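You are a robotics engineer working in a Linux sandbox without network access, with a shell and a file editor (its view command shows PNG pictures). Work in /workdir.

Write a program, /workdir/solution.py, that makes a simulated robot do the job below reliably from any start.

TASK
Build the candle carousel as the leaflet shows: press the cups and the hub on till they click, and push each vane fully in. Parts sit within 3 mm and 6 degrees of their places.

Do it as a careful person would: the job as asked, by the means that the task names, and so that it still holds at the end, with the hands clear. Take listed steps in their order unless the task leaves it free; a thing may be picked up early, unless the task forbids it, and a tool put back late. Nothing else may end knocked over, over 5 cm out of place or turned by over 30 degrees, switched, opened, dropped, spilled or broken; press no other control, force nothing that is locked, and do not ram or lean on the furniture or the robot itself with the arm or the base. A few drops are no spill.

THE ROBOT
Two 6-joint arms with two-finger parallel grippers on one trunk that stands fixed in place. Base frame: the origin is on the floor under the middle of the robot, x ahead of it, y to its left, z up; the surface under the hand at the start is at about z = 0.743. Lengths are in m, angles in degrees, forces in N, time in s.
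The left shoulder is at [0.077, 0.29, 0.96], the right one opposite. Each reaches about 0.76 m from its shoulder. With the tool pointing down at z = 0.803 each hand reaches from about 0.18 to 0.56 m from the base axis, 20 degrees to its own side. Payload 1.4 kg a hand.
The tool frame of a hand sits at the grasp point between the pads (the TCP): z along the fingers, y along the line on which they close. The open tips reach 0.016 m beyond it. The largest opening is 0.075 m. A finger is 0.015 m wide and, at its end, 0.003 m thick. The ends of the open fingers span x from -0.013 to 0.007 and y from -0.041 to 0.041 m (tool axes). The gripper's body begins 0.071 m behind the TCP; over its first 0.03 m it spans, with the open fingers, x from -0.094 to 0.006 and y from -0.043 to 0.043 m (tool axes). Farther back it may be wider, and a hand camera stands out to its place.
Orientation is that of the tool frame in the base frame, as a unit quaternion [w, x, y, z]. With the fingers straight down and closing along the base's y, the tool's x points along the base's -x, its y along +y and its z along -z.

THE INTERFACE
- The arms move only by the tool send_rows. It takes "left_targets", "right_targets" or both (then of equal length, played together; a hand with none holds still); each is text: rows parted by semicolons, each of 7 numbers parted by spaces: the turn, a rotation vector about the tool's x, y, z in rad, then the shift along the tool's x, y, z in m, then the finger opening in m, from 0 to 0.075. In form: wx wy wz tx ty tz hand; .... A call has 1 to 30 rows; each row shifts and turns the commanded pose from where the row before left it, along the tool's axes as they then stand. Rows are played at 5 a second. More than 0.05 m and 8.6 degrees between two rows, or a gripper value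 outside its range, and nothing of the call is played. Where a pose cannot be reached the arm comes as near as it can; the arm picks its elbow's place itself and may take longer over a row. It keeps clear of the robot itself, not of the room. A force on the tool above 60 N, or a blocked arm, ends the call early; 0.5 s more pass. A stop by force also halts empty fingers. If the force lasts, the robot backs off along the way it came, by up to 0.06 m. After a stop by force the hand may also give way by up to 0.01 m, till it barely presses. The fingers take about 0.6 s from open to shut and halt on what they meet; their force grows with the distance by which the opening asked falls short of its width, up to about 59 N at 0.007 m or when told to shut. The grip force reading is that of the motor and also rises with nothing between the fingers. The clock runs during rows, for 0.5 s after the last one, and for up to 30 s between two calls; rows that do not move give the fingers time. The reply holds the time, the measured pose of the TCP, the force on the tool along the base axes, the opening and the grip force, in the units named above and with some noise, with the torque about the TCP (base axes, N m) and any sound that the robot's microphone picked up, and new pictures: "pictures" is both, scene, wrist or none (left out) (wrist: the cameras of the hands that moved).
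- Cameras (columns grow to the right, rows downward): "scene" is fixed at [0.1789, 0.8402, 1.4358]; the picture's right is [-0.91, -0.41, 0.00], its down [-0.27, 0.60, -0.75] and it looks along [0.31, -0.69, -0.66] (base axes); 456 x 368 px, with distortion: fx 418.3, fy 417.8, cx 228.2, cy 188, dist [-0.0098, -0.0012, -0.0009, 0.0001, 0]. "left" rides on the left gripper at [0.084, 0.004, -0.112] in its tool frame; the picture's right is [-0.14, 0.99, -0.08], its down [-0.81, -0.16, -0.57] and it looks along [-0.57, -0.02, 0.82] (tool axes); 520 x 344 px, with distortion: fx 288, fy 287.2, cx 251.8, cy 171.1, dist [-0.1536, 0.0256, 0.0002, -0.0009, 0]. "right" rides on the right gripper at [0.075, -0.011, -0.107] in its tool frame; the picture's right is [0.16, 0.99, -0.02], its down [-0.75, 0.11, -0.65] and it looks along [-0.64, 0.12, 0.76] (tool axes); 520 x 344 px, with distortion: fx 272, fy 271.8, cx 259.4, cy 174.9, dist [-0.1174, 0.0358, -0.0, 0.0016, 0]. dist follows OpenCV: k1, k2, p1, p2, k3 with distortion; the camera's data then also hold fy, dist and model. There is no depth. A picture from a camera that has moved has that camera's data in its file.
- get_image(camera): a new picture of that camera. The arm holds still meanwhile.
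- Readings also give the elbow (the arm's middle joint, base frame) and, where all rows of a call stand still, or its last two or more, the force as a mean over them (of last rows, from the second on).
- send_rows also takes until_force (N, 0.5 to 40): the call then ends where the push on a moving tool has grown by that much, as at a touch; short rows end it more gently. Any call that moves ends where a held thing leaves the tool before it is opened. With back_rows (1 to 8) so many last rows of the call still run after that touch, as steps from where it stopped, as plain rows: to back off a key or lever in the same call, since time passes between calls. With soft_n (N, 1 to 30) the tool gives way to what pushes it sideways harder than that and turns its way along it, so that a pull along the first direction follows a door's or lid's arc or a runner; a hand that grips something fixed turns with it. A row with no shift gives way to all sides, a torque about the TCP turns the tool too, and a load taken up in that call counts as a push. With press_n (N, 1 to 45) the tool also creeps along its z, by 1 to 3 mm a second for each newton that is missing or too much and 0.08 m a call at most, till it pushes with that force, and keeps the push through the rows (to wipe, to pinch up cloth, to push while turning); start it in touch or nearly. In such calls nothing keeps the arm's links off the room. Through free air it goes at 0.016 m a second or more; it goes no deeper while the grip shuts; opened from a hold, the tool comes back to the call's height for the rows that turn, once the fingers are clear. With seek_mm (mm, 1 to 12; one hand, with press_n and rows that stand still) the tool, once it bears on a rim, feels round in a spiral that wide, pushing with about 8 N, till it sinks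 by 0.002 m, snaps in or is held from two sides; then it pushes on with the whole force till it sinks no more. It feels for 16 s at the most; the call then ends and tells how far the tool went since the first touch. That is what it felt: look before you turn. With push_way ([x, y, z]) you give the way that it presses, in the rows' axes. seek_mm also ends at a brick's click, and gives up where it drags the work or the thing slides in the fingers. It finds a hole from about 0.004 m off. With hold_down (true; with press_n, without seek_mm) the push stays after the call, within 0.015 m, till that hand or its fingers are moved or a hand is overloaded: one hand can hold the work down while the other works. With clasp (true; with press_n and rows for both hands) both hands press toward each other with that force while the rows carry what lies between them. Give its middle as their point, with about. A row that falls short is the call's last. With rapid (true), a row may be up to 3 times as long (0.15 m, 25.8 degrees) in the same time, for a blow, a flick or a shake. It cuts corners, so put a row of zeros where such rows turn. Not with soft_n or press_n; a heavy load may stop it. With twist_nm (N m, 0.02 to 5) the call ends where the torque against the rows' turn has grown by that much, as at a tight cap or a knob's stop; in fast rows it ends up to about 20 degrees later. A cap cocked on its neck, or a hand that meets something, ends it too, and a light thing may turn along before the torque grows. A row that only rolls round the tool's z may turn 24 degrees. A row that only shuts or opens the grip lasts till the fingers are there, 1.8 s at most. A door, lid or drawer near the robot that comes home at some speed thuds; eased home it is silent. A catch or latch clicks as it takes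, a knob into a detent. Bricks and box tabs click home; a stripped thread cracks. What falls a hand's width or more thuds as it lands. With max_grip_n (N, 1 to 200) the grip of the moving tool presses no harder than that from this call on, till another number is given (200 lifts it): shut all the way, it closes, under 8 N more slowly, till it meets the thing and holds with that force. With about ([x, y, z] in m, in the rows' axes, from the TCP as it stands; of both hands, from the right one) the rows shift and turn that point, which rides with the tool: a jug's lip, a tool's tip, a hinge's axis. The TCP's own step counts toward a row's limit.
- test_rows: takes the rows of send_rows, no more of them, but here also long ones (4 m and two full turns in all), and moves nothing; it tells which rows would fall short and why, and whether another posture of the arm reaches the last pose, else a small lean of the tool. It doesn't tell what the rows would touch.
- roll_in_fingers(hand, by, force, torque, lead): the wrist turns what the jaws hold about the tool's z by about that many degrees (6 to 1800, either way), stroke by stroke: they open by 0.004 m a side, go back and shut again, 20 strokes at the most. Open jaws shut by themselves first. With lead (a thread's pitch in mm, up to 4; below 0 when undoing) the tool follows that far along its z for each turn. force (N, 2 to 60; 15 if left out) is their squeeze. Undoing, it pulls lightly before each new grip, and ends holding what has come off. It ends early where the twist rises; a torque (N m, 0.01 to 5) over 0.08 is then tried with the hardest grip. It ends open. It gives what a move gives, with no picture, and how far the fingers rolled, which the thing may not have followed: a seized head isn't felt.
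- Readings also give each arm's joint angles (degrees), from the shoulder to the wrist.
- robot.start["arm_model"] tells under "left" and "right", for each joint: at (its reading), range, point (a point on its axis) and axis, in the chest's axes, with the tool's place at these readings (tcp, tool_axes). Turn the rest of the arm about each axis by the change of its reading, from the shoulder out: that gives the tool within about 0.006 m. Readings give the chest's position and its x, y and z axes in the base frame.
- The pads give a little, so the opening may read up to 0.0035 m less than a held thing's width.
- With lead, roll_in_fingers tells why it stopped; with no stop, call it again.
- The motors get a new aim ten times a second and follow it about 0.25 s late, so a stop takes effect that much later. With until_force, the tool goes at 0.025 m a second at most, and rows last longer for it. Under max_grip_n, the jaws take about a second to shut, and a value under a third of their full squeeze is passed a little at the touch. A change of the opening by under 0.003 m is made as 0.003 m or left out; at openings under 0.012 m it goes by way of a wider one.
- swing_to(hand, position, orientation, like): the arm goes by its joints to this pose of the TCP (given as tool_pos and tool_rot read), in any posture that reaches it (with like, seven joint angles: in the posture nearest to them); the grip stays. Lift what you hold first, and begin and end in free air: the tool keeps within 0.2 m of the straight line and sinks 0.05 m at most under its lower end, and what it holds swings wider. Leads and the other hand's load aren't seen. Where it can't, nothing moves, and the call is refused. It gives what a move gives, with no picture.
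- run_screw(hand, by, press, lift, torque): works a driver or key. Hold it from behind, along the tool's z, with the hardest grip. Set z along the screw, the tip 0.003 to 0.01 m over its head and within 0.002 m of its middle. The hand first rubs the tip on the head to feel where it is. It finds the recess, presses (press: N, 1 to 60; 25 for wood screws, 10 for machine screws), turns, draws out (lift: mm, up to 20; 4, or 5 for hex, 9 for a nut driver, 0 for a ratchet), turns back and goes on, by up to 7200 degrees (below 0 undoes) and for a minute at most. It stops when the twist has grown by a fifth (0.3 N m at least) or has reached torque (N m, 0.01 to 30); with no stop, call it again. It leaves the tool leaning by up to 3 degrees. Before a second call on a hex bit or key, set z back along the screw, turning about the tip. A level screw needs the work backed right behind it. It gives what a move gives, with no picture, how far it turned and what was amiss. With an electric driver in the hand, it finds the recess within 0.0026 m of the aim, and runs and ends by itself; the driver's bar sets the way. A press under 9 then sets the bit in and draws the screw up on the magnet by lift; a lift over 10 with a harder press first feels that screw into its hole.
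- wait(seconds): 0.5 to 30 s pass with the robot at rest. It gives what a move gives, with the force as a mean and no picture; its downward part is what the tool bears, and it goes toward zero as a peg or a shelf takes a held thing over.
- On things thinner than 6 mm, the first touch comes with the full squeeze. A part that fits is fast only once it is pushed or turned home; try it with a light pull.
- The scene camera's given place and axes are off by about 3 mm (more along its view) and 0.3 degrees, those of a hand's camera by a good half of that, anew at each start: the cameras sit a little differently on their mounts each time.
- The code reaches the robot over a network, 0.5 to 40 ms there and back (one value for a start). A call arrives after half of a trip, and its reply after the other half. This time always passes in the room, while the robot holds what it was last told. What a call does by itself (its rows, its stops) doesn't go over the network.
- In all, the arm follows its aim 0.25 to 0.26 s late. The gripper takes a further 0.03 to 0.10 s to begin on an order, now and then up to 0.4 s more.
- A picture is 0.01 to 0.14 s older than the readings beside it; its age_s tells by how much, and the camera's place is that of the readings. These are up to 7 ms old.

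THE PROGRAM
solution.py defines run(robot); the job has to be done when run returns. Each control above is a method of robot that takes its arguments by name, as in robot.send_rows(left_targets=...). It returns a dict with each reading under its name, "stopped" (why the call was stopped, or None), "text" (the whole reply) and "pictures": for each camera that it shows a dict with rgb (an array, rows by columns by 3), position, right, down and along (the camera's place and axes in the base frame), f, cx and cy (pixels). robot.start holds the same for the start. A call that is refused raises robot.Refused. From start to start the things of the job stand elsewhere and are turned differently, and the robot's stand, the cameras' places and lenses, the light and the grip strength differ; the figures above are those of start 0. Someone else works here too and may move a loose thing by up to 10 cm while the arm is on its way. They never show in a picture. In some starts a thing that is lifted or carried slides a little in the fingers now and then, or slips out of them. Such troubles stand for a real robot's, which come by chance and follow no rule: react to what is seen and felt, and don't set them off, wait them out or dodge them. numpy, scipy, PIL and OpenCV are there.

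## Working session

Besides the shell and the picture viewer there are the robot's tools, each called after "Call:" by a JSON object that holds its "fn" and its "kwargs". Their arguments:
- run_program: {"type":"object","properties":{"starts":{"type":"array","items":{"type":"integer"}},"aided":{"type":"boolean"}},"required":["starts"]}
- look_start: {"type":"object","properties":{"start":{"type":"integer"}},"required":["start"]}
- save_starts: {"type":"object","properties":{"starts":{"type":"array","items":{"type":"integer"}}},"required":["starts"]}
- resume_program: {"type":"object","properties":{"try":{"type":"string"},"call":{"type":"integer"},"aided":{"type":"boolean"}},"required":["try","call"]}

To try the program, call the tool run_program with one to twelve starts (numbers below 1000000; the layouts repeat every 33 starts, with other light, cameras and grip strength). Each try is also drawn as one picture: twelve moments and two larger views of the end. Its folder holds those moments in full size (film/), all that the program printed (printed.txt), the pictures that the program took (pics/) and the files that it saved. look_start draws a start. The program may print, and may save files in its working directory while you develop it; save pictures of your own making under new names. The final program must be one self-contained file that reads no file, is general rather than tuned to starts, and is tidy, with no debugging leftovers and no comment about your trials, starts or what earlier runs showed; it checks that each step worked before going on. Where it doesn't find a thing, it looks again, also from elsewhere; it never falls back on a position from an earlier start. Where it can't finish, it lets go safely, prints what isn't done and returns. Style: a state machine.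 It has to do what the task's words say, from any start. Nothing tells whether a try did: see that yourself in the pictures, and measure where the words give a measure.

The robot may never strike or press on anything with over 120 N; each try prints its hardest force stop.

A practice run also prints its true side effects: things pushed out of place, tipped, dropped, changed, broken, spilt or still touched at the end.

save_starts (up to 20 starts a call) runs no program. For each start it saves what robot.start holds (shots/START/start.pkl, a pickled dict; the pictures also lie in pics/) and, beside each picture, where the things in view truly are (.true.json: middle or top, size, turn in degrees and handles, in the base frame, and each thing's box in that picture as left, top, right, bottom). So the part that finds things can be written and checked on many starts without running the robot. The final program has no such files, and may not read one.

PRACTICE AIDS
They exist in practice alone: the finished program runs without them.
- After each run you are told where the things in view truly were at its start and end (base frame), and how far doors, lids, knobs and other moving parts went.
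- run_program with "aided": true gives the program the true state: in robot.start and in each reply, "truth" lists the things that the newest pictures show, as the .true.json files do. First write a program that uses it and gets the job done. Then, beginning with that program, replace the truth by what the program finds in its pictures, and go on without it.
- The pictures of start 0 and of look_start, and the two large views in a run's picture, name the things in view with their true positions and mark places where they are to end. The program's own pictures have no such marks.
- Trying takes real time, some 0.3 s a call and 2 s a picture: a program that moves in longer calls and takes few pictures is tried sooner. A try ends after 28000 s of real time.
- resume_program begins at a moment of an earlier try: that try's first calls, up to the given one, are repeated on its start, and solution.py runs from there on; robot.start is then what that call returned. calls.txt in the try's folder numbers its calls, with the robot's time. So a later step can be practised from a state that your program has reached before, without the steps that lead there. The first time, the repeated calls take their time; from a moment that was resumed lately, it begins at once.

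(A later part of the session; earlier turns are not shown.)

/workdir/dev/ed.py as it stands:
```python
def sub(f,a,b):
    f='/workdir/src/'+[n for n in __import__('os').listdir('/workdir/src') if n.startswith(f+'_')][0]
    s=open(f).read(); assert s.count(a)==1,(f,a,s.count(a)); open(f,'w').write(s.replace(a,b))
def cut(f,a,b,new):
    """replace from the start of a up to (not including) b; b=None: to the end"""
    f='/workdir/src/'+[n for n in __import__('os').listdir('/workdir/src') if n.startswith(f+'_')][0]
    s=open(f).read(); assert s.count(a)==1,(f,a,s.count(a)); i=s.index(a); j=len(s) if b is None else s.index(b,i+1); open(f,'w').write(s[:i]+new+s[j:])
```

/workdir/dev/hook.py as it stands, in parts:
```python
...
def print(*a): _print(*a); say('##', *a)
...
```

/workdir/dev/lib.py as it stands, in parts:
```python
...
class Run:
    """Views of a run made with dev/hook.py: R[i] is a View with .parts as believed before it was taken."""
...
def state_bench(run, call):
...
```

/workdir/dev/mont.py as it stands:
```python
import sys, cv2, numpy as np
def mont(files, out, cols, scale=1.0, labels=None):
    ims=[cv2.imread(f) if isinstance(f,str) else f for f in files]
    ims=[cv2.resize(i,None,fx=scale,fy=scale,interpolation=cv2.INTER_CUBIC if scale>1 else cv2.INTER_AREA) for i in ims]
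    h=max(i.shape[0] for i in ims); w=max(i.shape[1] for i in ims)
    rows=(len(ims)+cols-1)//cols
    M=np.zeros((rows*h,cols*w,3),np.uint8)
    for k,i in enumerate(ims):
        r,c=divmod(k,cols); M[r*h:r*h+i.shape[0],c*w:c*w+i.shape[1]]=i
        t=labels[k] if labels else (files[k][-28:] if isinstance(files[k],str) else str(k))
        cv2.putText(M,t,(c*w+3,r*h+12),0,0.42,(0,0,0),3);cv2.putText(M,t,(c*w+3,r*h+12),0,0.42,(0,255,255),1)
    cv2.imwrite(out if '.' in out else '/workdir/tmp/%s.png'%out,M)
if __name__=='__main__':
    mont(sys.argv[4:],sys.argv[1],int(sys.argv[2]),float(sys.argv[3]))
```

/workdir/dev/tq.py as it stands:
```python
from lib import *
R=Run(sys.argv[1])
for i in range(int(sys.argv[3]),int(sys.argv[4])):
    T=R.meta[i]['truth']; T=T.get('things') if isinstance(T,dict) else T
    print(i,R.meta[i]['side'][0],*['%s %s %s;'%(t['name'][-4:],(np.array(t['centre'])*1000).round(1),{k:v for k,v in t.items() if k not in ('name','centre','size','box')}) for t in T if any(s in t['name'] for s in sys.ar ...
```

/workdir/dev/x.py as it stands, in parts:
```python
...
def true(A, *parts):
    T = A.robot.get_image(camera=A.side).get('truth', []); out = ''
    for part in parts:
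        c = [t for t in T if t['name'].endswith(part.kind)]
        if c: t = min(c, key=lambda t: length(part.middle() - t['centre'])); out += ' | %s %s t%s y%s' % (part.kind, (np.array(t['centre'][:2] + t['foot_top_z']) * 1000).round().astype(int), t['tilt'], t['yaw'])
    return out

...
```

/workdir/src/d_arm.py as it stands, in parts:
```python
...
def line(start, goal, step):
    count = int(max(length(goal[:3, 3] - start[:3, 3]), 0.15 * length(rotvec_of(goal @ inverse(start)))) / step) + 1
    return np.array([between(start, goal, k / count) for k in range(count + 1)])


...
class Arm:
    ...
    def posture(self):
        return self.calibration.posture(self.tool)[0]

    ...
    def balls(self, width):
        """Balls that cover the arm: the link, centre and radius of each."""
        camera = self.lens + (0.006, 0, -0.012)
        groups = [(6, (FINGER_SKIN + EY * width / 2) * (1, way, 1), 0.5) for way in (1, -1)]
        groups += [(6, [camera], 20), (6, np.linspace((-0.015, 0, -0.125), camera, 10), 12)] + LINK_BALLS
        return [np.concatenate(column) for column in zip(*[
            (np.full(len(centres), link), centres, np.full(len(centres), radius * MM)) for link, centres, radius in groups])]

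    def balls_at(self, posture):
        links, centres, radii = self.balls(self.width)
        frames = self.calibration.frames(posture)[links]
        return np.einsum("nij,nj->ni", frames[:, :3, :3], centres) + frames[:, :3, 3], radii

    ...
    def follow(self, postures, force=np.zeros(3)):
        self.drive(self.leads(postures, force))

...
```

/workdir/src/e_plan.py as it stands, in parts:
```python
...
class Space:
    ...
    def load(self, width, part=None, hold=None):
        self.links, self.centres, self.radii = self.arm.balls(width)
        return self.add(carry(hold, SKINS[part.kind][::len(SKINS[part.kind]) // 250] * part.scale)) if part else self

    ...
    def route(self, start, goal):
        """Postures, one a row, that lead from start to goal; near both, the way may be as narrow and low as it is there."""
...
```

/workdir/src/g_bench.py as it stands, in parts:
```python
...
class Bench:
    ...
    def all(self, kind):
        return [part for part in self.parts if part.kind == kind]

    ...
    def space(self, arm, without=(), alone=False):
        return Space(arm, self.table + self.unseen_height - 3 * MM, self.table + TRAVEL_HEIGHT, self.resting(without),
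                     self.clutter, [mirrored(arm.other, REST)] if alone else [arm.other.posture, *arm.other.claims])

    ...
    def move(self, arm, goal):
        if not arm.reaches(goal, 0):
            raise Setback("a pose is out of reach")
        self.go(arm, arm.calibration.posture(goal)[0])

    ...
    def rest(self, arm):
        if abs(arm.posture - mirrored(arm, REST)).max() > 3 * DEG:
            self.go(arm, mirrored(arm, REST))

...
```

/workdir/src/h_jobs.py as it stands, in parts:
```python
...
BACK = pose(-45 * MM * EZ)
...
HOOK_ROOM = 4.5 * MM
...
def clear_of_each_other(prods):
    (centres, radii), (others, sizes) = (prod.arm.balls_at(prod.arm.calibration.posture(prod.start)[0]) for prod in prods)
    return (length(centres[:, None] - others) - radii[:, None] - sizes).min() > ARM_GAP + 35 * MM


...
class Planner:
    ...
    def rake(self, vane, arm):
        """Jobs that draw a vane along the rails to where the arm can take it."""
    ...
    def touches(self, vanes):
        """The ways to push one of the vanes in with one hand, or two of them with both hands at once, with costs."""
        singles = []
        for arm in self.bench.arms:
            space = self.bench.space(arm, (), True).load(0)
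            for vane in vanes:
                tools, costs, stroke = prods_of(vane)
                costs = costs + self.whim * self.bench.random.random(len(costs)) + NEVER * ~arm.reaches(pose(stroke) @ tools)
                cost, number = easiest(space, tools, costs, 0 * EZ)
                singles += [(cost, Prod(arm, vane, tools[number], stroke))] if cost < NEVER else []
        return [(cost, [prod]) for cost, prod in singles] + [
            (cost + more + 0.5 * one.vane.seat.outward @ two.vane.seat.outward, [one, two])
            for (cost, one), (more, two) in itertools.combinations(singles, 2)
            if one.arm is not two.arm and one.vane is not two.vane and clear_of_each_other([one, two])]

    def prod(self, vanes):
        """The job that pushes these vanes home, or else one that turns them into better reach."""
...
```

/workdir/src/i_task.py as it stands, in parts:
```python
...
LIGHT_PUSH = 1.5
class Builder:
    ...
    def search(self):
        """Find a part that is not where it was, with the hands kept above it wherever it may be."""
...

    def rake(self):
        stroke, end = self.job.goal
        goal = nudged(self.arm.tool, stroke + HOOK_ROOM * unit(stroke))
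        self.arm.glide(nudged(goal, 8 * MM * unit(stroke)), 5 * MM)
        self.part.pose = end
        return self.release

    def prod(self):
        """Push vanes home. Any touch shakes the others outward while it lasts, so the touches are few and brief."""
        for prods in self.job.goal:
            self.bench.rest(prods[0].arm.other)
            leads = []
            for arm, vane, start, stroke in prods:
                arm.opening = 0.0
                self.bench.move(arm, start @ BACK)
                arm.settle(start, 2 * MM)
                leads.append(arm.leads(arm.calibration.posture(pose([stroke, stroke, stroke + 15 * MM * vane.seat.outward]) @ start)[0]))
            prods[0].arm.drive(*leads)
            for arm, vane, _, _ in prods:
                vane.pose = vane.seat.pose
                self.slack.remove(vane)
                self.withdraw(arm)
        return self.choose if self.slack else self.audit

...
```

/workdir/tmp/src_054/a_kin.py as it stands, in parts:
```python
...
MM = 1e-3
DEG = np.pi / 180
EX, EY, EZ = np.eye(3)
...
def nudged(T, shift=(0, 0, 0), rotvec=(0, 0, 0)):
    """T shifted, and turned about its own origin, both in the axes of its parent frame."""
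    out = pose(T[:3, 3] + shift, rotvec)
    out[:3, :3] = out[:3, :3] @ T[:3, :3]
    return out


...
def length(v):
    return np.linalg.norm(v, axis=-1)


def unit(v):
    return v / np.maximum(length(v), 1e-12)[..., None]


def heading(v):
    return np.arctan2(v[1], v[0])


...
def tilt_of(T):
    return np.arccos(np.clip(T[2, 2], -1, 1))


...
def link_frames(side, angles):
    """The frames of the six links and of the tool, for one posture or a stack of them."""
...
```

```bash
cd /workdir/dev && cat > _t.py <<'E'
from lib import *
B,P=state_bench('057_start114',253)
for A in B.arms: B.rest(A)
V=[v for v in B.all('vane') if v.seat]
V=[v for v in V if abs(heading(v.seat.outward)/DEG+111)<5 or abs(heading(v.seat.outward)/DEG+51)<5]
T=P.touches(V)
for c,pr in T:
    print(round(c,2),[(p.arm.side,round(heading(p.vane.seat.outward)/DEG)) for p in pr])
    if len(pr)==2:
        po=[p.arm.calibration.posture(p.start)[0] for p in pr]
        for p,q in zip(pr,po): print('   ',p.arm.side,q/DEG, p.start[:3,3])
        (c1,r1),(c2,r2)=(p.arm.balls_at(q) for p,q in zip(pr,po)); l=pr[0].arm.balls(0.075)[0]
        D=length(c1[:,None]-c2)-r1[:,None]-r2
        for a in np.unique(l):
            print('    link',a,[(b,round(D[l==a][:,l==b].min()*1000)) for b in np.unique(l)])
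        for p in pr:
            p.arm.opening=0
        B.move(pr[0].arm,pr[0].start)
        way=B.space(pr[1].arm).route(pr[1].arm.posture,pr[1].arm.calibration.posture(pr[1].start@BACK)[0])
        c1,r1=pr[0].arm.balls_at(pr[0].arm.posture)
        for q in way:
            c2,r2=pr[1].arm.balls_at(q); D=length(c1[:,None]-c2)-r1[:,None]-r2; i,j=np.unravel_index(D.argmin(),D.shape)
            F=link_frames('left',pr[0].arm.posture); up=np.linspace(F[1,:3,3],F[2,:3,3],10)
            print((q/DEG).round(),round(D.min()*1000),l[i],l[j],'upper',round((length(up[:,None]-c2)-r2).min()*1000))
        for A in B.arms: B.rest(A)
E
OMP_NUM_THREADS=1 timeout 300 python3 _t.py
```

```text
2.18 [('left', -111)]
0.31 [('right', -111)]
0.62 [('right', -51)]
3.05 [('left', -111), ('right', -51)]
    left [-77.75  56.73 -28.81  -0.88  52.    71.15] [ 0.34 -0.26  0.97]
    right [-4.3  26.63 -8.53 50.82 20.67 52.57] [ 0.49 -0.24  0.98]
    link 2 [(np.int64(2), 164), (np.int64(3), 262), (np.int64(6), 170)]
    link 3 [(np.int64(2), 85), (np.int64(3), 196), (np.int64(6), 151)]
    link 6 [(np.int64(2), 136), (np.int64(3), 158), (np.int64(6), 61)]
[-21. -12.   6.  66.   2.   1.] 42 3 6 upper 360
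[-21. -12.   1.  67.   5.   3.] 48 3 6 upper 359
[-20. -11.  -1.  65.   6.   8.] 45 3 6 upper 361
[-19.  -9.  -4.  64.   7.  13.] 47 3 6 upper 362
[-18.  -8.  -7.  63.   8.  18.] 53 3 6 upper 363
[-17.  -6.  -9.  61.   9.  23.] 62 3 6 upper 364
[-16.  -4. -12.  60.  10.  28.] 75 3 6 upper 365
[-15.  -1. -12.  60.  12.  31.] 77 3 6 upper 366
[-14.   3. -12.  60.  13.  34.] 81 3 6 upper 368
[-13.   6. -12.  60.  15.  36.] 86 3 6 upper 369
[-11.   9. -12.  60.  16.  39.] 93 3 6 upper 370
[-10.  13. -12.  59.  17.  42.] 101 3 6 upper 370
[ -9.  16. -12.  59.  19.  45.] 97 6 6 upper 369
[ -8.  20. -13.  59.  20.  48.] 94 6 6 upper 368
[ -7.  23. -13.  59.  21.  50.] 84 6 6 upper 368
```

```bash
cd /workdir && grep -H "PRODS" runs/05[34]*/dev.txt | cut -c1-150; grep -c "would meet" runs/05[34]*/dev.txt; grep -h "would meet" runs/04[3-9]*/dev.txt runs/05[0-6]*/dev.txt | cut -c1-220
```

```text
runs/053_start107/dev.txt:choose t1860 c1433 PRODS l44+r-136 l104+r-76 l164+r-16
runs/053_start108/dev.txt:choose t1867 c1462 PRODS l140+r-40 l20+r-160 l80+r-100
runs/054_start111/dev.txt:choose t2641 c1859 PRODS l95+r-85 l155+r-25 l35+r-145
runs/054_start112/dev.txt:choose t2204 c1655 PRODS l84+r-96 l144+r-36 l24+r-156
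runs/054_start113/dev.txt:choose t2091 c1550 PRODS r-27
runs/054_start113/dev.txt:choose t2303 c1678 PRODS l94+r-86 l154+r-26 l34+r-146
runs/054_start114/dev.txt:choose t1567 c1201 PRODS r-104
runs/054_start114/dev.txt:choose t1709 c1300 PRODS l138
runs/054_start114/dev.txt:choose t1754 c1320 PRODS r-163
runs/054_start114/dev.txt:choose t2000 c1477 PRODS r-44
runs/054_start114/dev.txt:choose t2227 c1641 PRODS r-106
runs/054_start114/dev.txt:choose t2267 c1661 PRODS r-167
runs/054_start114/dev.txt:choose t2314 c1682 PRODS r-106
runs/054_start114/dev.txt:choose t2617 c1857 PRODS l101+r-79
runs/054_start114/dev.txt:choose t3345 c2279 PRODS l86+r-94
runs/054_start115/dev.txt:choose t1452 c1132 PRODS l145
runs/054_start115/dev.txt:choose t1874 c1425 PRODS l98
runs/054_start115/dev.txt:choose t2190 c1648 PRODS l158+r-22 l38+r-142 l98+r-82
runs/054_start116/dev.txt:choose t2134 c1539 PRODS l139+r-41 l19+r-161 l79+r-101
runs/054_start117/dev.txt:choose t2035 c1564 PRODS l173+r-7 l53+r-127 l113+r-67
runs/054_start118/dev.txt:choose t1748 c1336 PRODS r-77
runs/054_start118/dev.txt:choose t1966 c1481 PRODS l98+r-82 l158+r-22 l38+r-142
runs/053_start107/dev.txt:0
runs/053_start108/dev.txt:0
runs/053_start109/dev.txt:0
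runs/053_start110/dev.txt:0
runs/054_start111/dev.txt:0
runs/054_start112/dev.txt:0
runs/054_start113/dev.txt:0
runs/054_start114/dev.txt:0
runs/054_start115/dev.txt:0
runs/054_start116/dev.txt:0
runs/054_start117/dev.txt:0
runs/054_start118/dev.txt:0
   !! 1373.4 {'left hand out of reach, approached as far as the arm can': 'row 2 (row 2: the arm would meet the other arm; short by 0.013 m and 3.0 degrees)'}
   !! 697.3 {'right hand out of reach, approached as far as the arm can': 'row 1 (row 1: the arm would meet the other arm; short by 0.008 m and 1.0 degrees)'}
```

```bash
cd /workdir/dev && cat > _e.py <<'E'
from ed import *
sub('h','''        """The ways to push one of the vanes in with one hand, or two of them with both hands at once, with costs."""''','''        """The ways to push one of the vanes in with one hand, or two of them against each other with both hands, with costs."""''')
sub('h','''            (cost + more + 0.5 * one.vane.seat.outward @ two.vane.seat.outward, [one, two])''','''            (cost + more + 0.5 * one.vane.seat.outward @ two.vane.seat.outward + 4 * self.whim, [one, two])''')
sub('h','''if one.arm is not two.arm and one.vane is not two.vane and clear_of_each_other([one, two])]''','''if one.arm is not two.arm and one.vane.seat.outward @ two.vane.seat.outward < 0 and clear_of_each_other([one, two])]''')
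E
python3 _e.py; cd ..; for r in runs/054*; do echo $r; grep -n "Setback\|did not go" $r/dev.txt | cut -c1-120 | head -14; done
```

```text
runs/054_start111
169:## The cup did not go home; trying again.
700:## Setback in 'review': a vane is not where it was
844:## Setback in 'review': a vane is not where it was
935:## Setback in 'choose': no way to fit a vane
runs/054_start112
7:## Setback in 'approach': a foot is not where it was
465:## Setback in 'align': stopped in row 1 (left hand): the held thing left the tool; the commanded pose is now the mea
537:## The vane did not go home; trying again.
627:## Setback in 'review': a vane is not where it was
770:## Setback in 'grasp': the fingers closed to 0 mm, which does not suit the vane
853:## Setback in 'lift': stopped in row 6 (left hand): the held thing left the tool; the commanded pose is now the meas
runs/054_start113
405:## The spindle did not go home; trying again.
507:## Setback in 'carry': no place for the fir
513:## Setback in 'carry': no place for the fir
519:## Setback in 'carry': no place for the fir
525:## Setback in 'carry': no place for the fir
729:## Setback in 'review': a vane is not where it was
runs/054_start114
15:## Setback in 'carry': a foot is not where it was
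702:## Setback in 'audit': a vane is not where it was
815:## Setback in 'audit': a vane is not where it was
984:## Setback in 'audit': a vane is not where it was
1004:## Setback in 'audit': a vane is not where it was
1074:## Setback in 'grasp': the fingers closed to 0 mm, which does not suit the vane
1079:## Setback in 'choose': no way to fit a vane
1160:## Setback in 'audit': a vane is not where it was
1183:## Setback in 'audit': a vane is not where it was
1229:## Setback in 'audit': a vane is not where it was
1242:## Setback in 'approach': a vane is not where it was
1256:## Setback in 'review': a vane is not where it was
1270:## Setback in 'review': a vane is not where it was
1273:## Setback in 'choose': no way to fit a vane
runs/054_start115
602:## Setback in 'lift': stopped in row 4 (left hand): the held thing left the tool; the commanded pose is now the meas
runs/054_start116
585:## Setback in 'approach': a vane is not where it was
770:## The vane did not go home; trying again.
826:## Setback in 'lift': stopped in row 4 (left hand): the held thing left the tool; the commanded pose is now the meas
runs/054_start117
506:## The hub did not go home; trying again.
727:## The vane did not go home; trying again.
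797:## The vane did not go home; trying again.
runs/054_start118
866:## Setback in 'sign_off': a fir is not where it was
939:## The fir did not go home; trying again.
959:## The fir did not go home; trying again.
979:## The fir did not go home; trying again.
998:## The fir did not go home; trying again.
1004:## Setback in 'carry': no place for the fir
1010:## Setback in 'carry': no place for the fir
1016:## Setback in 'carry': no place for the fir
1022:## Setback in 'carry': no place for the fir
1028:## Setback in 'carry': no place for the fir
1034:## Setback in 'carry': no place for the fir
1040:## Setback in 'carry': no place for the fir
1046:## Setback in 'carry': no place for the fir
1052:## Setback in 'carry': no place for the fir
```

```bash
cd /workdir; sed -n 845,862p runs/054_start112/dev.txt | cut -c1-200; echo; sed -n 594,612p runs/054_start115/dev.txt | cut -c1-200; echo; sed -n 818,836p runs/054_start116/dev.txt | cut -c1-200; cd dev; python3 tq.py 054_start112 vane 382 387 | cut -c1-400; python3 tq.py 054_start115 vane 220 225| cut -c1-600; python3 tq.py 054_start116 vane 339 344 | cut -c1-400
```

```text
  review t2048 c1542 
choose t2048 c1542 JOB carry left vane [558.7 416.8 767.2] -> [411.7  15.1 974.8] pitch 16 cost 0.6
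      fit confirm [383] vane 0.79 [ 1.   1.8 -0.8] [0.  0.  0.4]
      fit confirm [383, 384] vane 0.83 [-0.6  1.4 -0.8] [ 0.   0.  -0.1]
      fit confirm [383, 384, 385] vane 0.85 [-0.1 -0.4 -0.2] [ 0.   0.  -0.1]
  approach t2063 c1555 miss [ 0.4 -0.2 -0.8]
  grasp t2067 c1557 width 41.4 of 42.4
   !! 2070.3 {'stopped in row 6 (left hand)': 'the held thing left the tool; the commanded pose is now the measured one'}
## Setback in 'lift': stopped in row 6 (left hand): the held thing left the tool; the commanded pose is now the measured one
  recover t2074 c1562 
  search t2115 c1583 parts 20
choose t2115 c1583 JOB carry left vane [550.1 403.  766.2] -> [411.7  15.1 974.8] pitch 16 cost -0.7
      fit confirm [392] vane 0.79 [0.2 1.1 0.1] [0.  0.  0.5]
      fit confirm [392, 393] vane 0.84 [-0.7  0.3 -0.5] [ 0.   0.  -0.2]
      fit confirm [392, 393, 394] vane 0.85 [-0.2  0.1 -0.2] [ 0.  0. -0.]
  approach t2136 c1597 miss [ 0.1  0.  -0.5]
  grasp t2140 c1599 width 41.4 of 42.4
  lift t2143 c1601 

  inspect t1280 c1009 
choose t1280 c1009 JOB carry left vane [511.8 355.8 759.3] -> [416.5 -42.1 981.4] pitch 8 cost 0.4
      fit confirm [221] vane 0.76 [-1.2  1.1 -0.1] [0. 0. 0.]
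      fit confirm [221, 222] vane 0.76 [-0.  -0.6 -0.6] [ 0.   0.  -0.1]
      fit confirm [221, 222, 223] vane 0.78 [-0.2 -0.2 -0.2] [0. 0. 0.]
  approach t1302 c1023 miss [0.7 0.5 0.6]
  grasp t1306 c1025 width 44.7 of 45.6
   !! 1308.2 {'stopped in row 4 (left hand)': 'the held thing left the tool; the commanded pose is now the measured one'}
## Setback in 'lift': stopped in row 4 (left hand): the held thing left the tool; the commanded pose is now the measured one
  recover t1312 c1029 
  search t1355 c1051 parts 20
choose t1355 c1051 JOB carry left vane [447.9 353.8 759. ] -> [416.8 -25.7 981.5] pitch 16 cost 0.6
      fit confirm [230] vane 0.75 [-1.8  1.2  0. ] [ 0.  0. -0.]
      fit confirm [230, 231] vane 0.79 [ 0.3 -0.5 -1.2] [ 0.   0.  -0.1]
      fit confirm [230, 231, 232] vane 0.80 [ 0.2 -0.2 -0.6] [ 0.   0.  -0.1]
  approach t1376 c1063 miss [-0.4  0.5  0.8]
  grasp t1379 c1065 width 44.7 of 45.6
  lift t1382 c1067 
      fit check_hold [233] vane 0.70 [-1.8  0.6 -0.1] [ 0.3 -0.4  1.7]

  review t1976 c1431 
choose t1976 c1431 JOB carry left vane [542.5 376.6 760.9] -> [404.1 -36.7 963.6] pitch 16 cost 0.8
      fit confirm [340] vane 0.79 [ 0.4  0.6 -0.2] [0.  0.  0.2]
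      fit confirm [340, 341] vane 0.83 [ 0.3 -0.2 -0.6] [ 0.   0.  -0.1]
      fit confirm [340, 341, 342] vane 0.85 [-0.3 -0.2  0.1] [0. 0. 0.]
  approach t1993 c1443 miss [0.2 0.5 0.9]
  grasp t1996 c1445 width 40.6 of 41.4
   !! 1998.1 {'stopped in row 4 (left hand)': 'the held thing left the tool; the commanded pose is now the measured one'}
## Setback in 'lift': stopped in row 4 (left hand): the held thing left the tool; the commanded pose is now the measured one
  recover t2002 c1449 
  search t2044 c1471 parts 20
choose t2044 c1471 JOB carry left vane [542.8 374.4 760.2] -> [404.1 -36.7 963.6] pitch 16 cost 0.9
      fit confirm [349] vane 0.79 [-0.4  0.3  0.3] [0.  0.  0.2]
      fit confirm [349, 350] vane 0.83 [-0.4  0.2 -0.3] [0. 0. 0.]
      fit confirm [349, 350, 351] vane 0.86 [-0.1 -0.3 -0.1] [ 0.  0. -0.]
  approach t2063 c1482 miss [ 0.2  0.  -0.6]
  grasp t2066 c1484 width 40.6 of 41.4
  lift t2070 c1486 
      fit check_hold [352] vane 0.73 [ 0.4  1.  -0. ] [ 0.7  0.  -0.5]
382 l vane [418. -61. 972.] {'yaw': -96.0, 'tilt': 35, 'foot_top_z': [0.956, 0.988]}; vane [365. -23. 972.] {'yaw': -156.0, 'tilt': 35, 'foot_top_z': [0.956, 0.988]}; vane [557. 368. 766.] {'yaw': -91.0, 'tilt': 0, 'foot_top_z': [0.764, 0.768]}; vane [484.  31. 972.] {'yaw': 24.0, 'tilt': 35, 'foot_top_z': [0.956, 0.988]}; vane [482. -37. 971.] {'yaw': -36.0, 'tilt': 35, 'foot_top_z': [0.954, 0.98
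383 l vane [418. -61. 972.] {'yaw': -96.0, 'tilt': 35, 'foot_top_z': [0.956, 0.988]}; vane [365. -23. 972.] {'yaw': -156.0, 'tilt': 35, 'foot_top_z': [0.956, 0.988]}; vane [557. 368. 766.] {'yaw': -91.0, 'tilt': 0, 'foot_top_z': [0.764, 0.768]}; vane [484.  31. 972.] {'yaw': 24.0, 'tilt': 35, 'foot_top_z': [0.956, 0.988]}; vane [482. -37. 971.] {'yaw': -36.0, 'tilt': 35, 'foot_top_z': [0.954, 0.98
384 l vane [418. -61. 972.] {'yaw': -96.0, 'tilt': 35, 'foot_top_z': [0.956, 0.988]}; vane [365. -23. 972.] {'yaw': -156.0, 'tilt': 35, 'foot_top_z': [0.956, 0.988]}; vane [557. 368. 766.] {'yaw': -91.0, 'tilt': 0, 'foot_top_z': [0.764, 0.768]}; vane [484.  31. 972.] {'yaw': 24.0, 'tilt': 35, 'foot_top_z': [0.956, 0.988]}; vane [482. -37. 971.] {'yaw': -36.0, 'tilt': 35, 'foot_top_z': [0.954, 0.98
385 l vane [418. -61. 972.] {'yaw': -96.0, 'tilt': 35, 'foot_top_z': [0.956, 0.988]}; vane [365. -23. 972.] {'yaw': -156.0, 'tilt': 35, 'foot_top_z': [0.956, 0.988]}; vane [557. 368. 766.] {'yaw': -91.0, 'tilt': 0, 'foot_top_z': [0.764, 0.768]}; vane [484.  31. 972.] {'yaw': 24.0, 'tilt': 35, 'foot_top_z': [0.956, 0.988]}; vane [482. -37. 971.] {'yaw': -36.0, 'tilt': 35, 'foot_top_z': [0.954, 0.98
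386 l vane [418. -61. 972.] {'yaw': -96.0, 'tilt': 35, 'foot_top_z': [0.956, 0.988]}; vane [365. -23. 972.] {'yaw': -156.0, 'tilt': 35, 'foot_top_z': [0.956, 0.988]}; vane [553. 355. 766.] {'yaw': -86.0, 'tilt': 0, 'foot_top_z': [0.764, 0.768]}; vane [484.  31. 972.] {'yaw': 24.0, 'tilt': 35, 'foot_top_z': [0.956, 0.988]}; vane [482. -37. 971.] {'yaw': -36.0, 'tilt': 35, 'foot_top_z': [0.954, 0.98
220 r vane [444. 427. 761.] {'yaw': -88.0, 'tilt': 0, 'foot_top_z': [0.759, 0.763]}; vane [508. 429. 761.] {'yaw': -88.0, 'tilt': 0, 'foot_top_z': [0.759, 0.763]}; vane [572. 431. 761.] {'yaw': -88.0, 'tilt': 0, 'foot_top_z': [0.759, 0.763]}; vane [448. 300. 761.] {'yaw': -88.0, 'tilt': 0, 'foot_top_z': [0.759, 0.763]}; vane [512. 302. 761.] {'yaw': -88.0, 'tilt': 0, 'foot_top_z': [0.759, 0.763]}; vane [576. 304. 761.] {'yaw': -88.0, 'tilt': 0, 'foot_top_z': [0.759, 0.763]};
221 l vane [444. 427. 761.] {'yaw': -88.0, 'tilt': 0, 'foot_top_z': [0.759, 0.763]}; vane [508. 429. 761.] {'yaw': -88.0, 'tilt': 0, 'foot_top_z': [0.759, 0.763]}; vane [572. 431. 761.] {'yaw': -88.0, 'tilt': 0, 'foot_top_z': [0.759, 0.763]}; vane [448. 300. 761.] {'yaw': -88.0, 'tilt': 0, 'foot_top_z': [0.759, 0.763]}; vane [512. 302. 761.] {'yaw': -88.0, 'tilt': 0, 'foot_top_z': [0.759, 0.763]}; vane [576. 304. 761.] {'yaw': -88.0, 'tilt': 0, 'foot_top_z': [0.759, 0.763]};
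222 l vane [444. 427. 761.] {'yaw': -88.0, 'tilt': 0, 'foot_top_z': [0.759, 0.763]}; vane [508. 429. 761.] {'yaw': -88.0, 'tilt': 0, 'foot_top_z': [0.759, 0.763]}; vane [572. 431. 761.] {'yaw': -88.0, 'tilt': 0, 'foot_top_z': [0.759, 0.763]}; vane [448. 300. 761.] {'yaw': -88.0, 'tilt': 0, 'foot_top_z': [0.759, 0.763]}; vane [512. 302. 761.] {'yaw': -88.0, 'tilt': 0, 'foot_top_z': [0.759, 0.763]}; vane [576. 304. 761.] {'yaw': -88.0, 'tilt': 0, 'foot_top_z': [0.759, 0.763]};
223 l vane [444. 427. 761.] {'yaw': -88.0, 'tilt': 0, 'foot_top_z': [0.759, 0.763]}; vane [508. 429. 761.] {'yaw': -88.0, 'tilt': 0, 'foot_top_z': [0.759, 0.763]}; vane [572. 431. 761.] {'yaw': -88.0, 'tilt': 0, 'foot_top_z': [0.759, 0.763]}; vane [448. 300. 761.] {'yaw': -88.0, 'tilt': 0, 'foot_top_z': [0.759, 0.763]}; vane [512. 302. 761.] {'yaw': -88.0, 'tilt': 0, 'foot_top_z': [0.759, 0.763]}; vane [576. 304. 761.] {'yaw': -88.0, 'tilt': 0, 'foot_top_z': [0.759, 0.763]};
224 l vane [444. 427. 761.] {'yaw': -88.0, 'tilt': 0, 'foot_top_z': [0.759, 0.763]}; vane [508. 429. 761.] {'yaw': -88.0, 'tilt': 0, 'foot_top_z': [0.759, 0.763]}; vane [572. 431. 761.] {'yaw': -88.0, 'tilt': 0, 'foot_top_z': [0.759, 0.763]}; vane [448. 300. 761.] {'yaw': -88.0, 'tilt': 0, 'foot_top_z': [0.759, 0.763]}; vane [513. 301. 761.] {'yaw': -87.0, 'tilt': 0, 'foot_top_z': [0.759, 0.763]}; vane [576. 304. 761.] {'yaw': -88.0, 'tilt': 0, 'foot_top_z': [0.759, 0.763]};
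339 l vane [ 403. -111.  961.] {'yaw': -101.0, 'tilt': 35, 'foot_top_z': [0.946, 0.977]}; vane [355. -70. 961.] {'yaw': -161.0, 'tilt': 35, 'foot_top_z': [0.946, 0.977]}; vane [532. 330. 760.] {'yaw': -105.0, 'tilt': 0, 'foot_top_z': [0.758, 0.762]}; vane [480. -25. 960.] {'yaw': 19.0, 'tilt': 35, 'foot_top_z': [0.944, 0.977]}; vane [427.  15. 961.] {'yaw': 79.0, 'tilt': 35, 'foot_top_z': [0.945, 
340 l vane [ 403. -111.  961.] {'yaw': -101.0, 'tilt': 35, 'foot_top_z': [0.946, 0.977]}; vane [355. -70. 961.] {'yaw': -161.0, 'tilt': 35, 'foot_top_z': [0.946, 0.977]}; vane [532. 330. 760.] {'yaw': -105.0, 'tilt': 0, 'foot_top_z': [0.758, 0.762]}; vane [480. -25. 960.] {'yaw': 19.0, 'tilt': 35, 'foot_top_z': [0.944, 0.977]}; vane [427.  15. 961.] {'yaw': 79.0, 'tilt': 35, 'foot_top_z': [0.945, 
341 l vane [ 403. -111.  961.] {'yaw': -101.0, 'tilt': 35, 'foot_top_z': [0.946, 0.977]}; vane [355. -70. 961.] {'yaw': -161.0, 'tilt': 35, 'foot_top_z': [0.946, 0.977]}; vane [532. 330. 760.] {'yaw': -105.0, 'tilt': 0, 'foot_top_z': [0.758, 0.762]}; vane [480. -25. 960.] {'yaw': 19.0, 'tilt': 35, 'foot_top_z': [0.944, 0.977]}; vane [427.  15. 961.] {'yaw': 79.0, 'tilt': 35, 'foot_top_z': [0.945, 
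342 l vane [ 403. -111.  961.] {'yaw': -101.0, 'tilt': 35, 'foot_top_z': [0.946, 0.977]}; vane [355. -70. 961.] {'yaw': -161.0, 'tilt': 35, 'foot_top_z': [0.946, 0.977]}; vane [532. 330. 760.] {'yaw': -105.0, 'tilt': 0, 'foot_top_z': [0.758, 0.762]}; vane [480. -25. 960.] {'yaw': 19.0, 'tilt': 35, 'foot_top_z': [0.944, 0.977]}; vane [427.  15. 961.] {'yaw': 79.0, 'tilt': 35, 'foot_top_z': [0.945, 
343 l vane [ 403. -111.  961.] {'yaw': -101.0, 'tilt': 35, 'foot_top_z': [0.946, 0.977]}; vane [355. -70. 961.] {'yaw': -161.0, 'tilt': 35, 'foot_top_z': [0.946, 0.977]}; vane [532. 328. 760.] {'yaw': -104.0, 'tilt': 0, 'foot_top_z': [0.758, 0.762]}; vane [480. -25. 960.] {'yaw': 19.0, 'tilt': 35, 'foot_top_z': [0.944, 0.977]}; vane [427.  15. 961.] {'yaw': 79.0, 'tilt': 35, 'foot_top_z': [0.945, 
```

```bash
cd /workdir/dev; cat > rk.py <<'E'
from lib import *
import re
for run in sys.argv[1:]:
    R=Run(run); L=open(R.dir+'/dev.txt').read().split('\n')
    for n,l in enumerate(L):
        if 'JOB rake' in l:
            m=re.search(r'vane \[(.*?)\] -> \[(.*?)\] pitch (\d+) cost (\S+)',l); a,b=np.array(m[1].split(),float),np.array(m[2].split(),float)
            v=[re.findall(r'\[([\d, ]+)\] vane',x) for x in L[n+1:n+4]]; v=[int(i) for x in v if x for i in x[0].split(',')]
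            if not v: continue
            last=max(v)
            def T(i):
                t=R.meta[i]['truth']; t=t.get('things') if isinstance(t,dict) else t
                return [(np.array(x['centre'])*1000,x['yaw'],x['tilt']) for x in t if 'vane' in x['name'] and x['centre'][2]<.85]
            b0=min(T(last),key=lambda x:length(x[0][:2]-a[:2]+(0,50)))
            aft=T(last+1)+T(last+2)
            aft=[x for x in aft if all(length(x[0]-y[0])>1.5 for y in T(last)+T(last-1)+T(last-2))] or aft
            if not aft: print(run,'lost'); continue
            b1=min(aft,key=lambda x:length(x[0][:2]-b[:2]+(0,50)))
            print(run[-3:],last,'pitch',m[3],'cost',m[4],'from',b0[0],b0[1],'plan',(b-a)[:2].round(),'true',(b1[0]-b0[0]).round(),'yaw',b1[1],'tilt',b1[2],'SETBACK' if any('Setback' in x for x in L[n:n+11]) else '')
E
OMP_NUM_THREADS=1 python3 rk.py 053_start107 053_start108 054_start11{1,2,3,4,5,6,7,8}
```

```text
111 237 pitch 30 cost 0.5 from [610. 199. 755.] -89.0 plan [-49.   2.] true [-58.  -1.   0.] yaw -102.0 tilt 0 
111 271 pitch 45 cost 0.8 from [678. 200. 755.] -89.0 plan [-119.    1.] true [-32.  -2.   0.] yaw -101.0 tilt 0 SETBACK
111 282 pitch 25 cost 2.1 from [646. 198. 755.] -101.0 plan [-55.  -1.] true [-49.  -1.   0.] yaw -101.0 tilt 0 
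111 307 pitch 25 cost 0.4 from [608. 329. 755.] -89.0 plan [-39.   2.] true [-44.  -1.   0.] yaw -101.0 tilt 0 
111 345 pitch 45 cost 0.8 from [676. 330. 755.] -89.0 plan [-109.    1.] true [-12.   0.   0.] yaw -93.0 tilt 0 SETBACK
111 356 pitch 50 cost 1.0 from [664. 330. 755.] -93.0 plan [-4.  1.] true [-8. -1.  0.] yaw -94.0 tilt 0 
111 361 pitch 35 cost 0.8 from [656. 329. 755.] -94.0 plan [-125.   -1.] true [-126.   -1.    0.] yaw -102.0 tilt 0 
111 403 pitch 20 cost 2.0 from [597. 197. 755.] -101.0 plan [-55.  -1.] true [-49.  -1.   0.] yaw -101.0 tilt 0 
112 239 pitch 35 cost 0.6 from [638. 249. 766.] -81.0 plan [-59.  -7.] true [-65. -11.   0.] yaw -93.0 tilt 0 
112 264 pitch 50 cost 0.9 from [700. 259. 766.] -81.0 plan [-118.  -16.] true [-101.  -21.    0.] yaw -80.0 tilt 0 SETBACK
112 332 pitch 30 cost 0.5 from [618. 379. 766.] -81.0 plan [-59.  -7.] true [-69. -10.   0.] yaw -94.0 tilt 0 
112 376 pitch 45 cost 0.8 from [679. 389. 766.] -79.0 plan [-118.  -16.] true [-122.  -21.    0.] yaw -91.0 tilt 0 
113 249 pitch 25 cost 0.4 from [586. 209. 765.] -87.0 plan [-49.  -0.] true [-55.  -4.   0.] yaw -99.0 tilt 0 
113 276 pitch 40 cost 0.7 from [653. 213. 765.] -87.0 plan [-129.   -5.] true [-118.  -28.    0.] yaw -56.0 tilt 0 SETBACK
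113 340 pitch 20 cost 0.3 from [579. 339. 765.] -87.0 plan [-59.  -1.] true [-67.  -4.   0.] yaw -99.0 tilt 0 
113 373 pitch 40 cost 0.7 from [646. 343. 765.] -87.0 plan [-128.   -5.] true [-133.   -8.    0.] yaw -99.0 tilt 0 
114 245 pitch 30 cost 0.5 from [594. 175. 761.] -88.0 plan [-118.   -1.] true [-122.   -5.    0.] yaw -100.0 tilt 0 
114 406 pitch 25 cost 0.4 from [590. 311. 761.] -88.0 plan [-98.  -0.] true [-103.   -2.    0.] yaw -101.0 tilt 0 
114 601 pitch 30 cost 0.6 from [ 347. -269.  747.] 128.0 plan [ 64. -83.] true [0. 0. 0.] yaw 128.0 tilt 0 SETBACK
114 610 pitch 55 cost 2.6 from [ 347. -269.  747.] 128.0 plan [-55.  -2.] true [0. 0. 0.] yaw 128.0 tilt 0 SETBACK
114 620 pitch 55 cost 2.7 from [ 347. -269.  747.] 128.0 plan [-55.  -2.] true [0. 0. 0.] yaw 128.0 tilt 0 
115 282 pitch 25 cost 0.4 from [575. 304. 761.] -89.0 plan [-108.   -1.] true [-114.   -3.    0.] yaw -101.0 tilt 0 
116 246 pitch 35 cost 0.6 from [635. 201. 760.] -92.0 plan [-109.    7.] true [-117.    4.    0.] yaw -105.0 tilt 0 
116 333 pitch 35 cost 0.6 from [640. 325. 760.] -92.0 plan [-100.    6.] true [-108.    5.    0.] yaw -105.0 tilt 0 
117 251 pitch 30 cost 0.5 from [597. 246. 762.] -92.0 plan [-108.    7.] true [-115.    5.    0.] yaw -105.0 tilt 0 
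117 342 pitch 30 cost 0.5 from [603. 376. 762.] -92.0 plan [-108.    7.] true [-114.    7.    0.] yaw -105.0 tilt 0 
118 234 pitch 20 cost 0.3 from [567. 181. 758.] -88.0 plan [-120.   -3.] true [-135.   -3.    0.] yaw -101.0 tilt 0 
```

```bash
cd /workdir/dev && cat > _e.py <<'E'
from ed import *
cut('i','    def rake(self):','    def prod(self):','''    def rake(self):
        """Draw a vane nearer by its far edge, pressing down so that the slanting fingers do not ride up over it."""
        arm, (stroke, end) = self.arm, self.job.goal
        path = line(arm.tool, nudged(arm.tool, stroke + (HOOK_ROOM + 8 * MM) * unit(stroke)), 5 * MM)[1:]
        arm.follow(arm.calibration.posture(path)[0], LIGHT_PUSH * np.tan(tilt_of(arm.tool)) * EZ)
        self.part.pose = end
        return self.release

''')
E
python3 _e.py; python3 - <<'E'
import json
for s in (5,20): print([(t['name']) for t in json.load(open(f'/workdir/shots/{s}/pics/000_scene.true.json'))['things']], [(t['name']) for t in json.load(open(f'/workdir/shots/{s}/pics/000_left.true.json'))['things']])
E
cat pl.py; ls ../tmp/scene*
```

```text
['carousel foot', 'carousel spindle', 'little fir', 'little fir', 'little fir', 'red candle', 'red candle', 'red candle', 'red candle', 'fan vane', 'fan vane', 'fan vane', 'fan vane', 'fan vane', 'fan vane', 'candle cup'] ['carousel foot', 'carousel spindle', 'little fir', 'little fir', 'little fir', 'red candle', 'red candle', 'red candle', 'red candle', 'fan vane', 'fan vane', 'fan vane', 'fan vane', 'fan vane', 'fan vane', 'candle cup']
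['carousel foot', 'carousel spindle', 'little fir', 'little fir', 'little fir', 'red candle', 'red candle', 'red candle', 'red candle', 'fan vane', 'fan vane', 'fan vane', 'fan vane', 'fan vane', 'fan vane', 'candle cup'] ['carousel foot', 'carousel spindle', 'little fir', 'little fir', 'little fir', 'red candle', 'red candle', 'red candle', 'red candle', 'fan vane', 'fan vane', 'fan vane', 'fan vane', 'fan vane', 'fan vane', 'candle cup']
from lib import *
def bench_of(s):
    S = pickle.load(open(f'/workdir/tmp/scene{s}.pkl', 'rb')); B = Bench(FakeRobot(s%33))
    for A in B.arms: A.calibration.adopt(S['cals'][A.side])
    B.parts = [Part(*p) for p in S['parts']]; B.foot = B.parts[0]; B.unseen_height = 0; B.table = B.parts[0].place[2]; B.scale = B.parts[0].scale; B.map_surroundings(S['marks'])
    return B
def pitch(T): return np.arccos(np.clip(-T[2,2],-1,1))/DEG
def play(s,B,P):
    t=time.time(); out=[]
    for n in range(70):
        if not B.undone(): break
        j=P.next_job(next(iter(B.undone())))
        if j is None: out.append('STUCK %s'%[p.place[:2] for p in B.loose(next(iter(B.undone())))]); break
        tag=j.arm.side[0].upper()+j.part.kind[:3]+'%d'%round(pitch(j.grip.tool))
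        if j.manner=='carry':
            c,_,sp=seating(B.space(j.arm,[j.part],True),j.goal,[j.grip]); j.part.pose=j.goal.pose@sp; j.part.shifts+=1
            if j.goal.base: j.part.seat=j.goal; j.goal.part=j.part
            out.append(('' if j.goal.base else '>')+tag+(':%.1f'%c if c>1 else ''))
        else:
            if j.manner=='rake': j=j._replace(goal=j.goal[1])
            D=j.goal@inverse(j.part.pose); out.append('[%s %s%d]'%(tag,'r' if not j.grip.opening else '',round(length(j.goal[:3,3]-j.part.place)*1000+rotvec_of(D)[2]/DEG))); j.part.pose=j.goal
    print(s,P.site,'n',n,'%ds'%(time.time()-t),' '.join(out),flush=True)
    if not B.undone():
        V=B.all('vane'); o=[]; t=time.time()
        for n in range(4):
            j=P.prod(V)
            if not j: o.append('STUCK'); break
            if j.manner!='prod': o.append('SPIN%d'%round(rotvec_of(j.goal@inverse(j.part.pose))[2]/DEG)); j.part.pose=j.goal; continue
            for e in j.goal: o.append('+'.join('%s%d/%d'%(p.arm.side[0],heading(p.vane.seat.outward)/DEG,pitch(p.start)+.5) for p in e)); [V.remove(p.vane) for p in e]
            if not V: break
        print('   prods %ds'%(time.time()-t),*o)
if __name__=='__main__':
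  for s in map(int,sys.argv[1:]): B=bench_of(s); play(s,B,Planner(B))
../tmp/scene0.pkl
../tmp/scene1.pkl
../tmp/scene2.pkl
../tmp/scene3.pkl
../tmp/scene43.pkl
../tmp/scene44.pkl
../tmp/scene45.pkl
../tmp/scene46.pkl
../tmp/scene47.pkl
../tmp/scene48.pkl
../tmp/scene49.pkl
../tmp/scene5.pkl
../tmp/scene50.pkl
../tmp/scene51.pkl
../tmp/scene52.pkl
../tmp/scene53.pkl
../tmp/scene54.pkl
../tmp/scene6.pkl
../tmp/scene8.pkl
../tmp/scene9.pkl
```

```bash
cd /workdir/dev && (OMP_NUM_THREADS=1 timeout 550 python3 pl.py 5 > ../tmp/p5.txt 2>&1 &  OMP_NUM_THREADS=1 timeout 550 python3 pl.py 53 > ../tmp/p53.txt 2>&1; wait); cat ../tmp/p5.txt ../tmp/p53.txt; cd ..; cat src/*.py dev/hook.py > solution.py
```

```text
5 [0.46 0.03] n 33 64s >Lcup29 >Lfir29 >Rcup29 [Rfoo58 237] Rcup21 Lcup21 Rcup21 Lcup21 Rcan29 Lcan29 Lcan29 Lcan29 Rspi37 Rfir45 [Rspi29 30] Lfir45 [Rspi29 30] Lfir45:1.3 Lhub29 Lvan16 [Lvan30 28] Lvan8 [Lvan40 98] [Lhub29 45] Lvan16 [Lhub29 60] Lvan24 [Lvan40 37] [Lhub29 60] Lvan24 [Lvan55 108] [Lhub29 60] Lvan16
   prods 1s l145/13+r-34/47 l85/20+r-94/20 l25/45+r-154/20
53 [ 0.42 -0.13] n 31 60s >Rcup29 [Rfoo29 163] Rcup21 Rcup21 Rcup21 Rcup37 Rcan29 Rcan29 Lcan29 Rcan29 Rspi45 [Rspi29 15] Rfir45 Rfir45:1.1 [Rspi29 30] Lfir45 Rhub37 Lvan0:1.4 [Lvan35 46] Lvan0:2.2 [Lvan50 117] [Rhub29 45] Lvan8 [Rhub29 45] Lvan16 [Lvan30 46] [Rhub29 45] Lvan24 [Lvan50 117] [Rhub29 60] Lvan24
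   prods 3s SPIN15 l145/13+r-34/30 l25/45+r-154/13 l85/20+r-94/20
```

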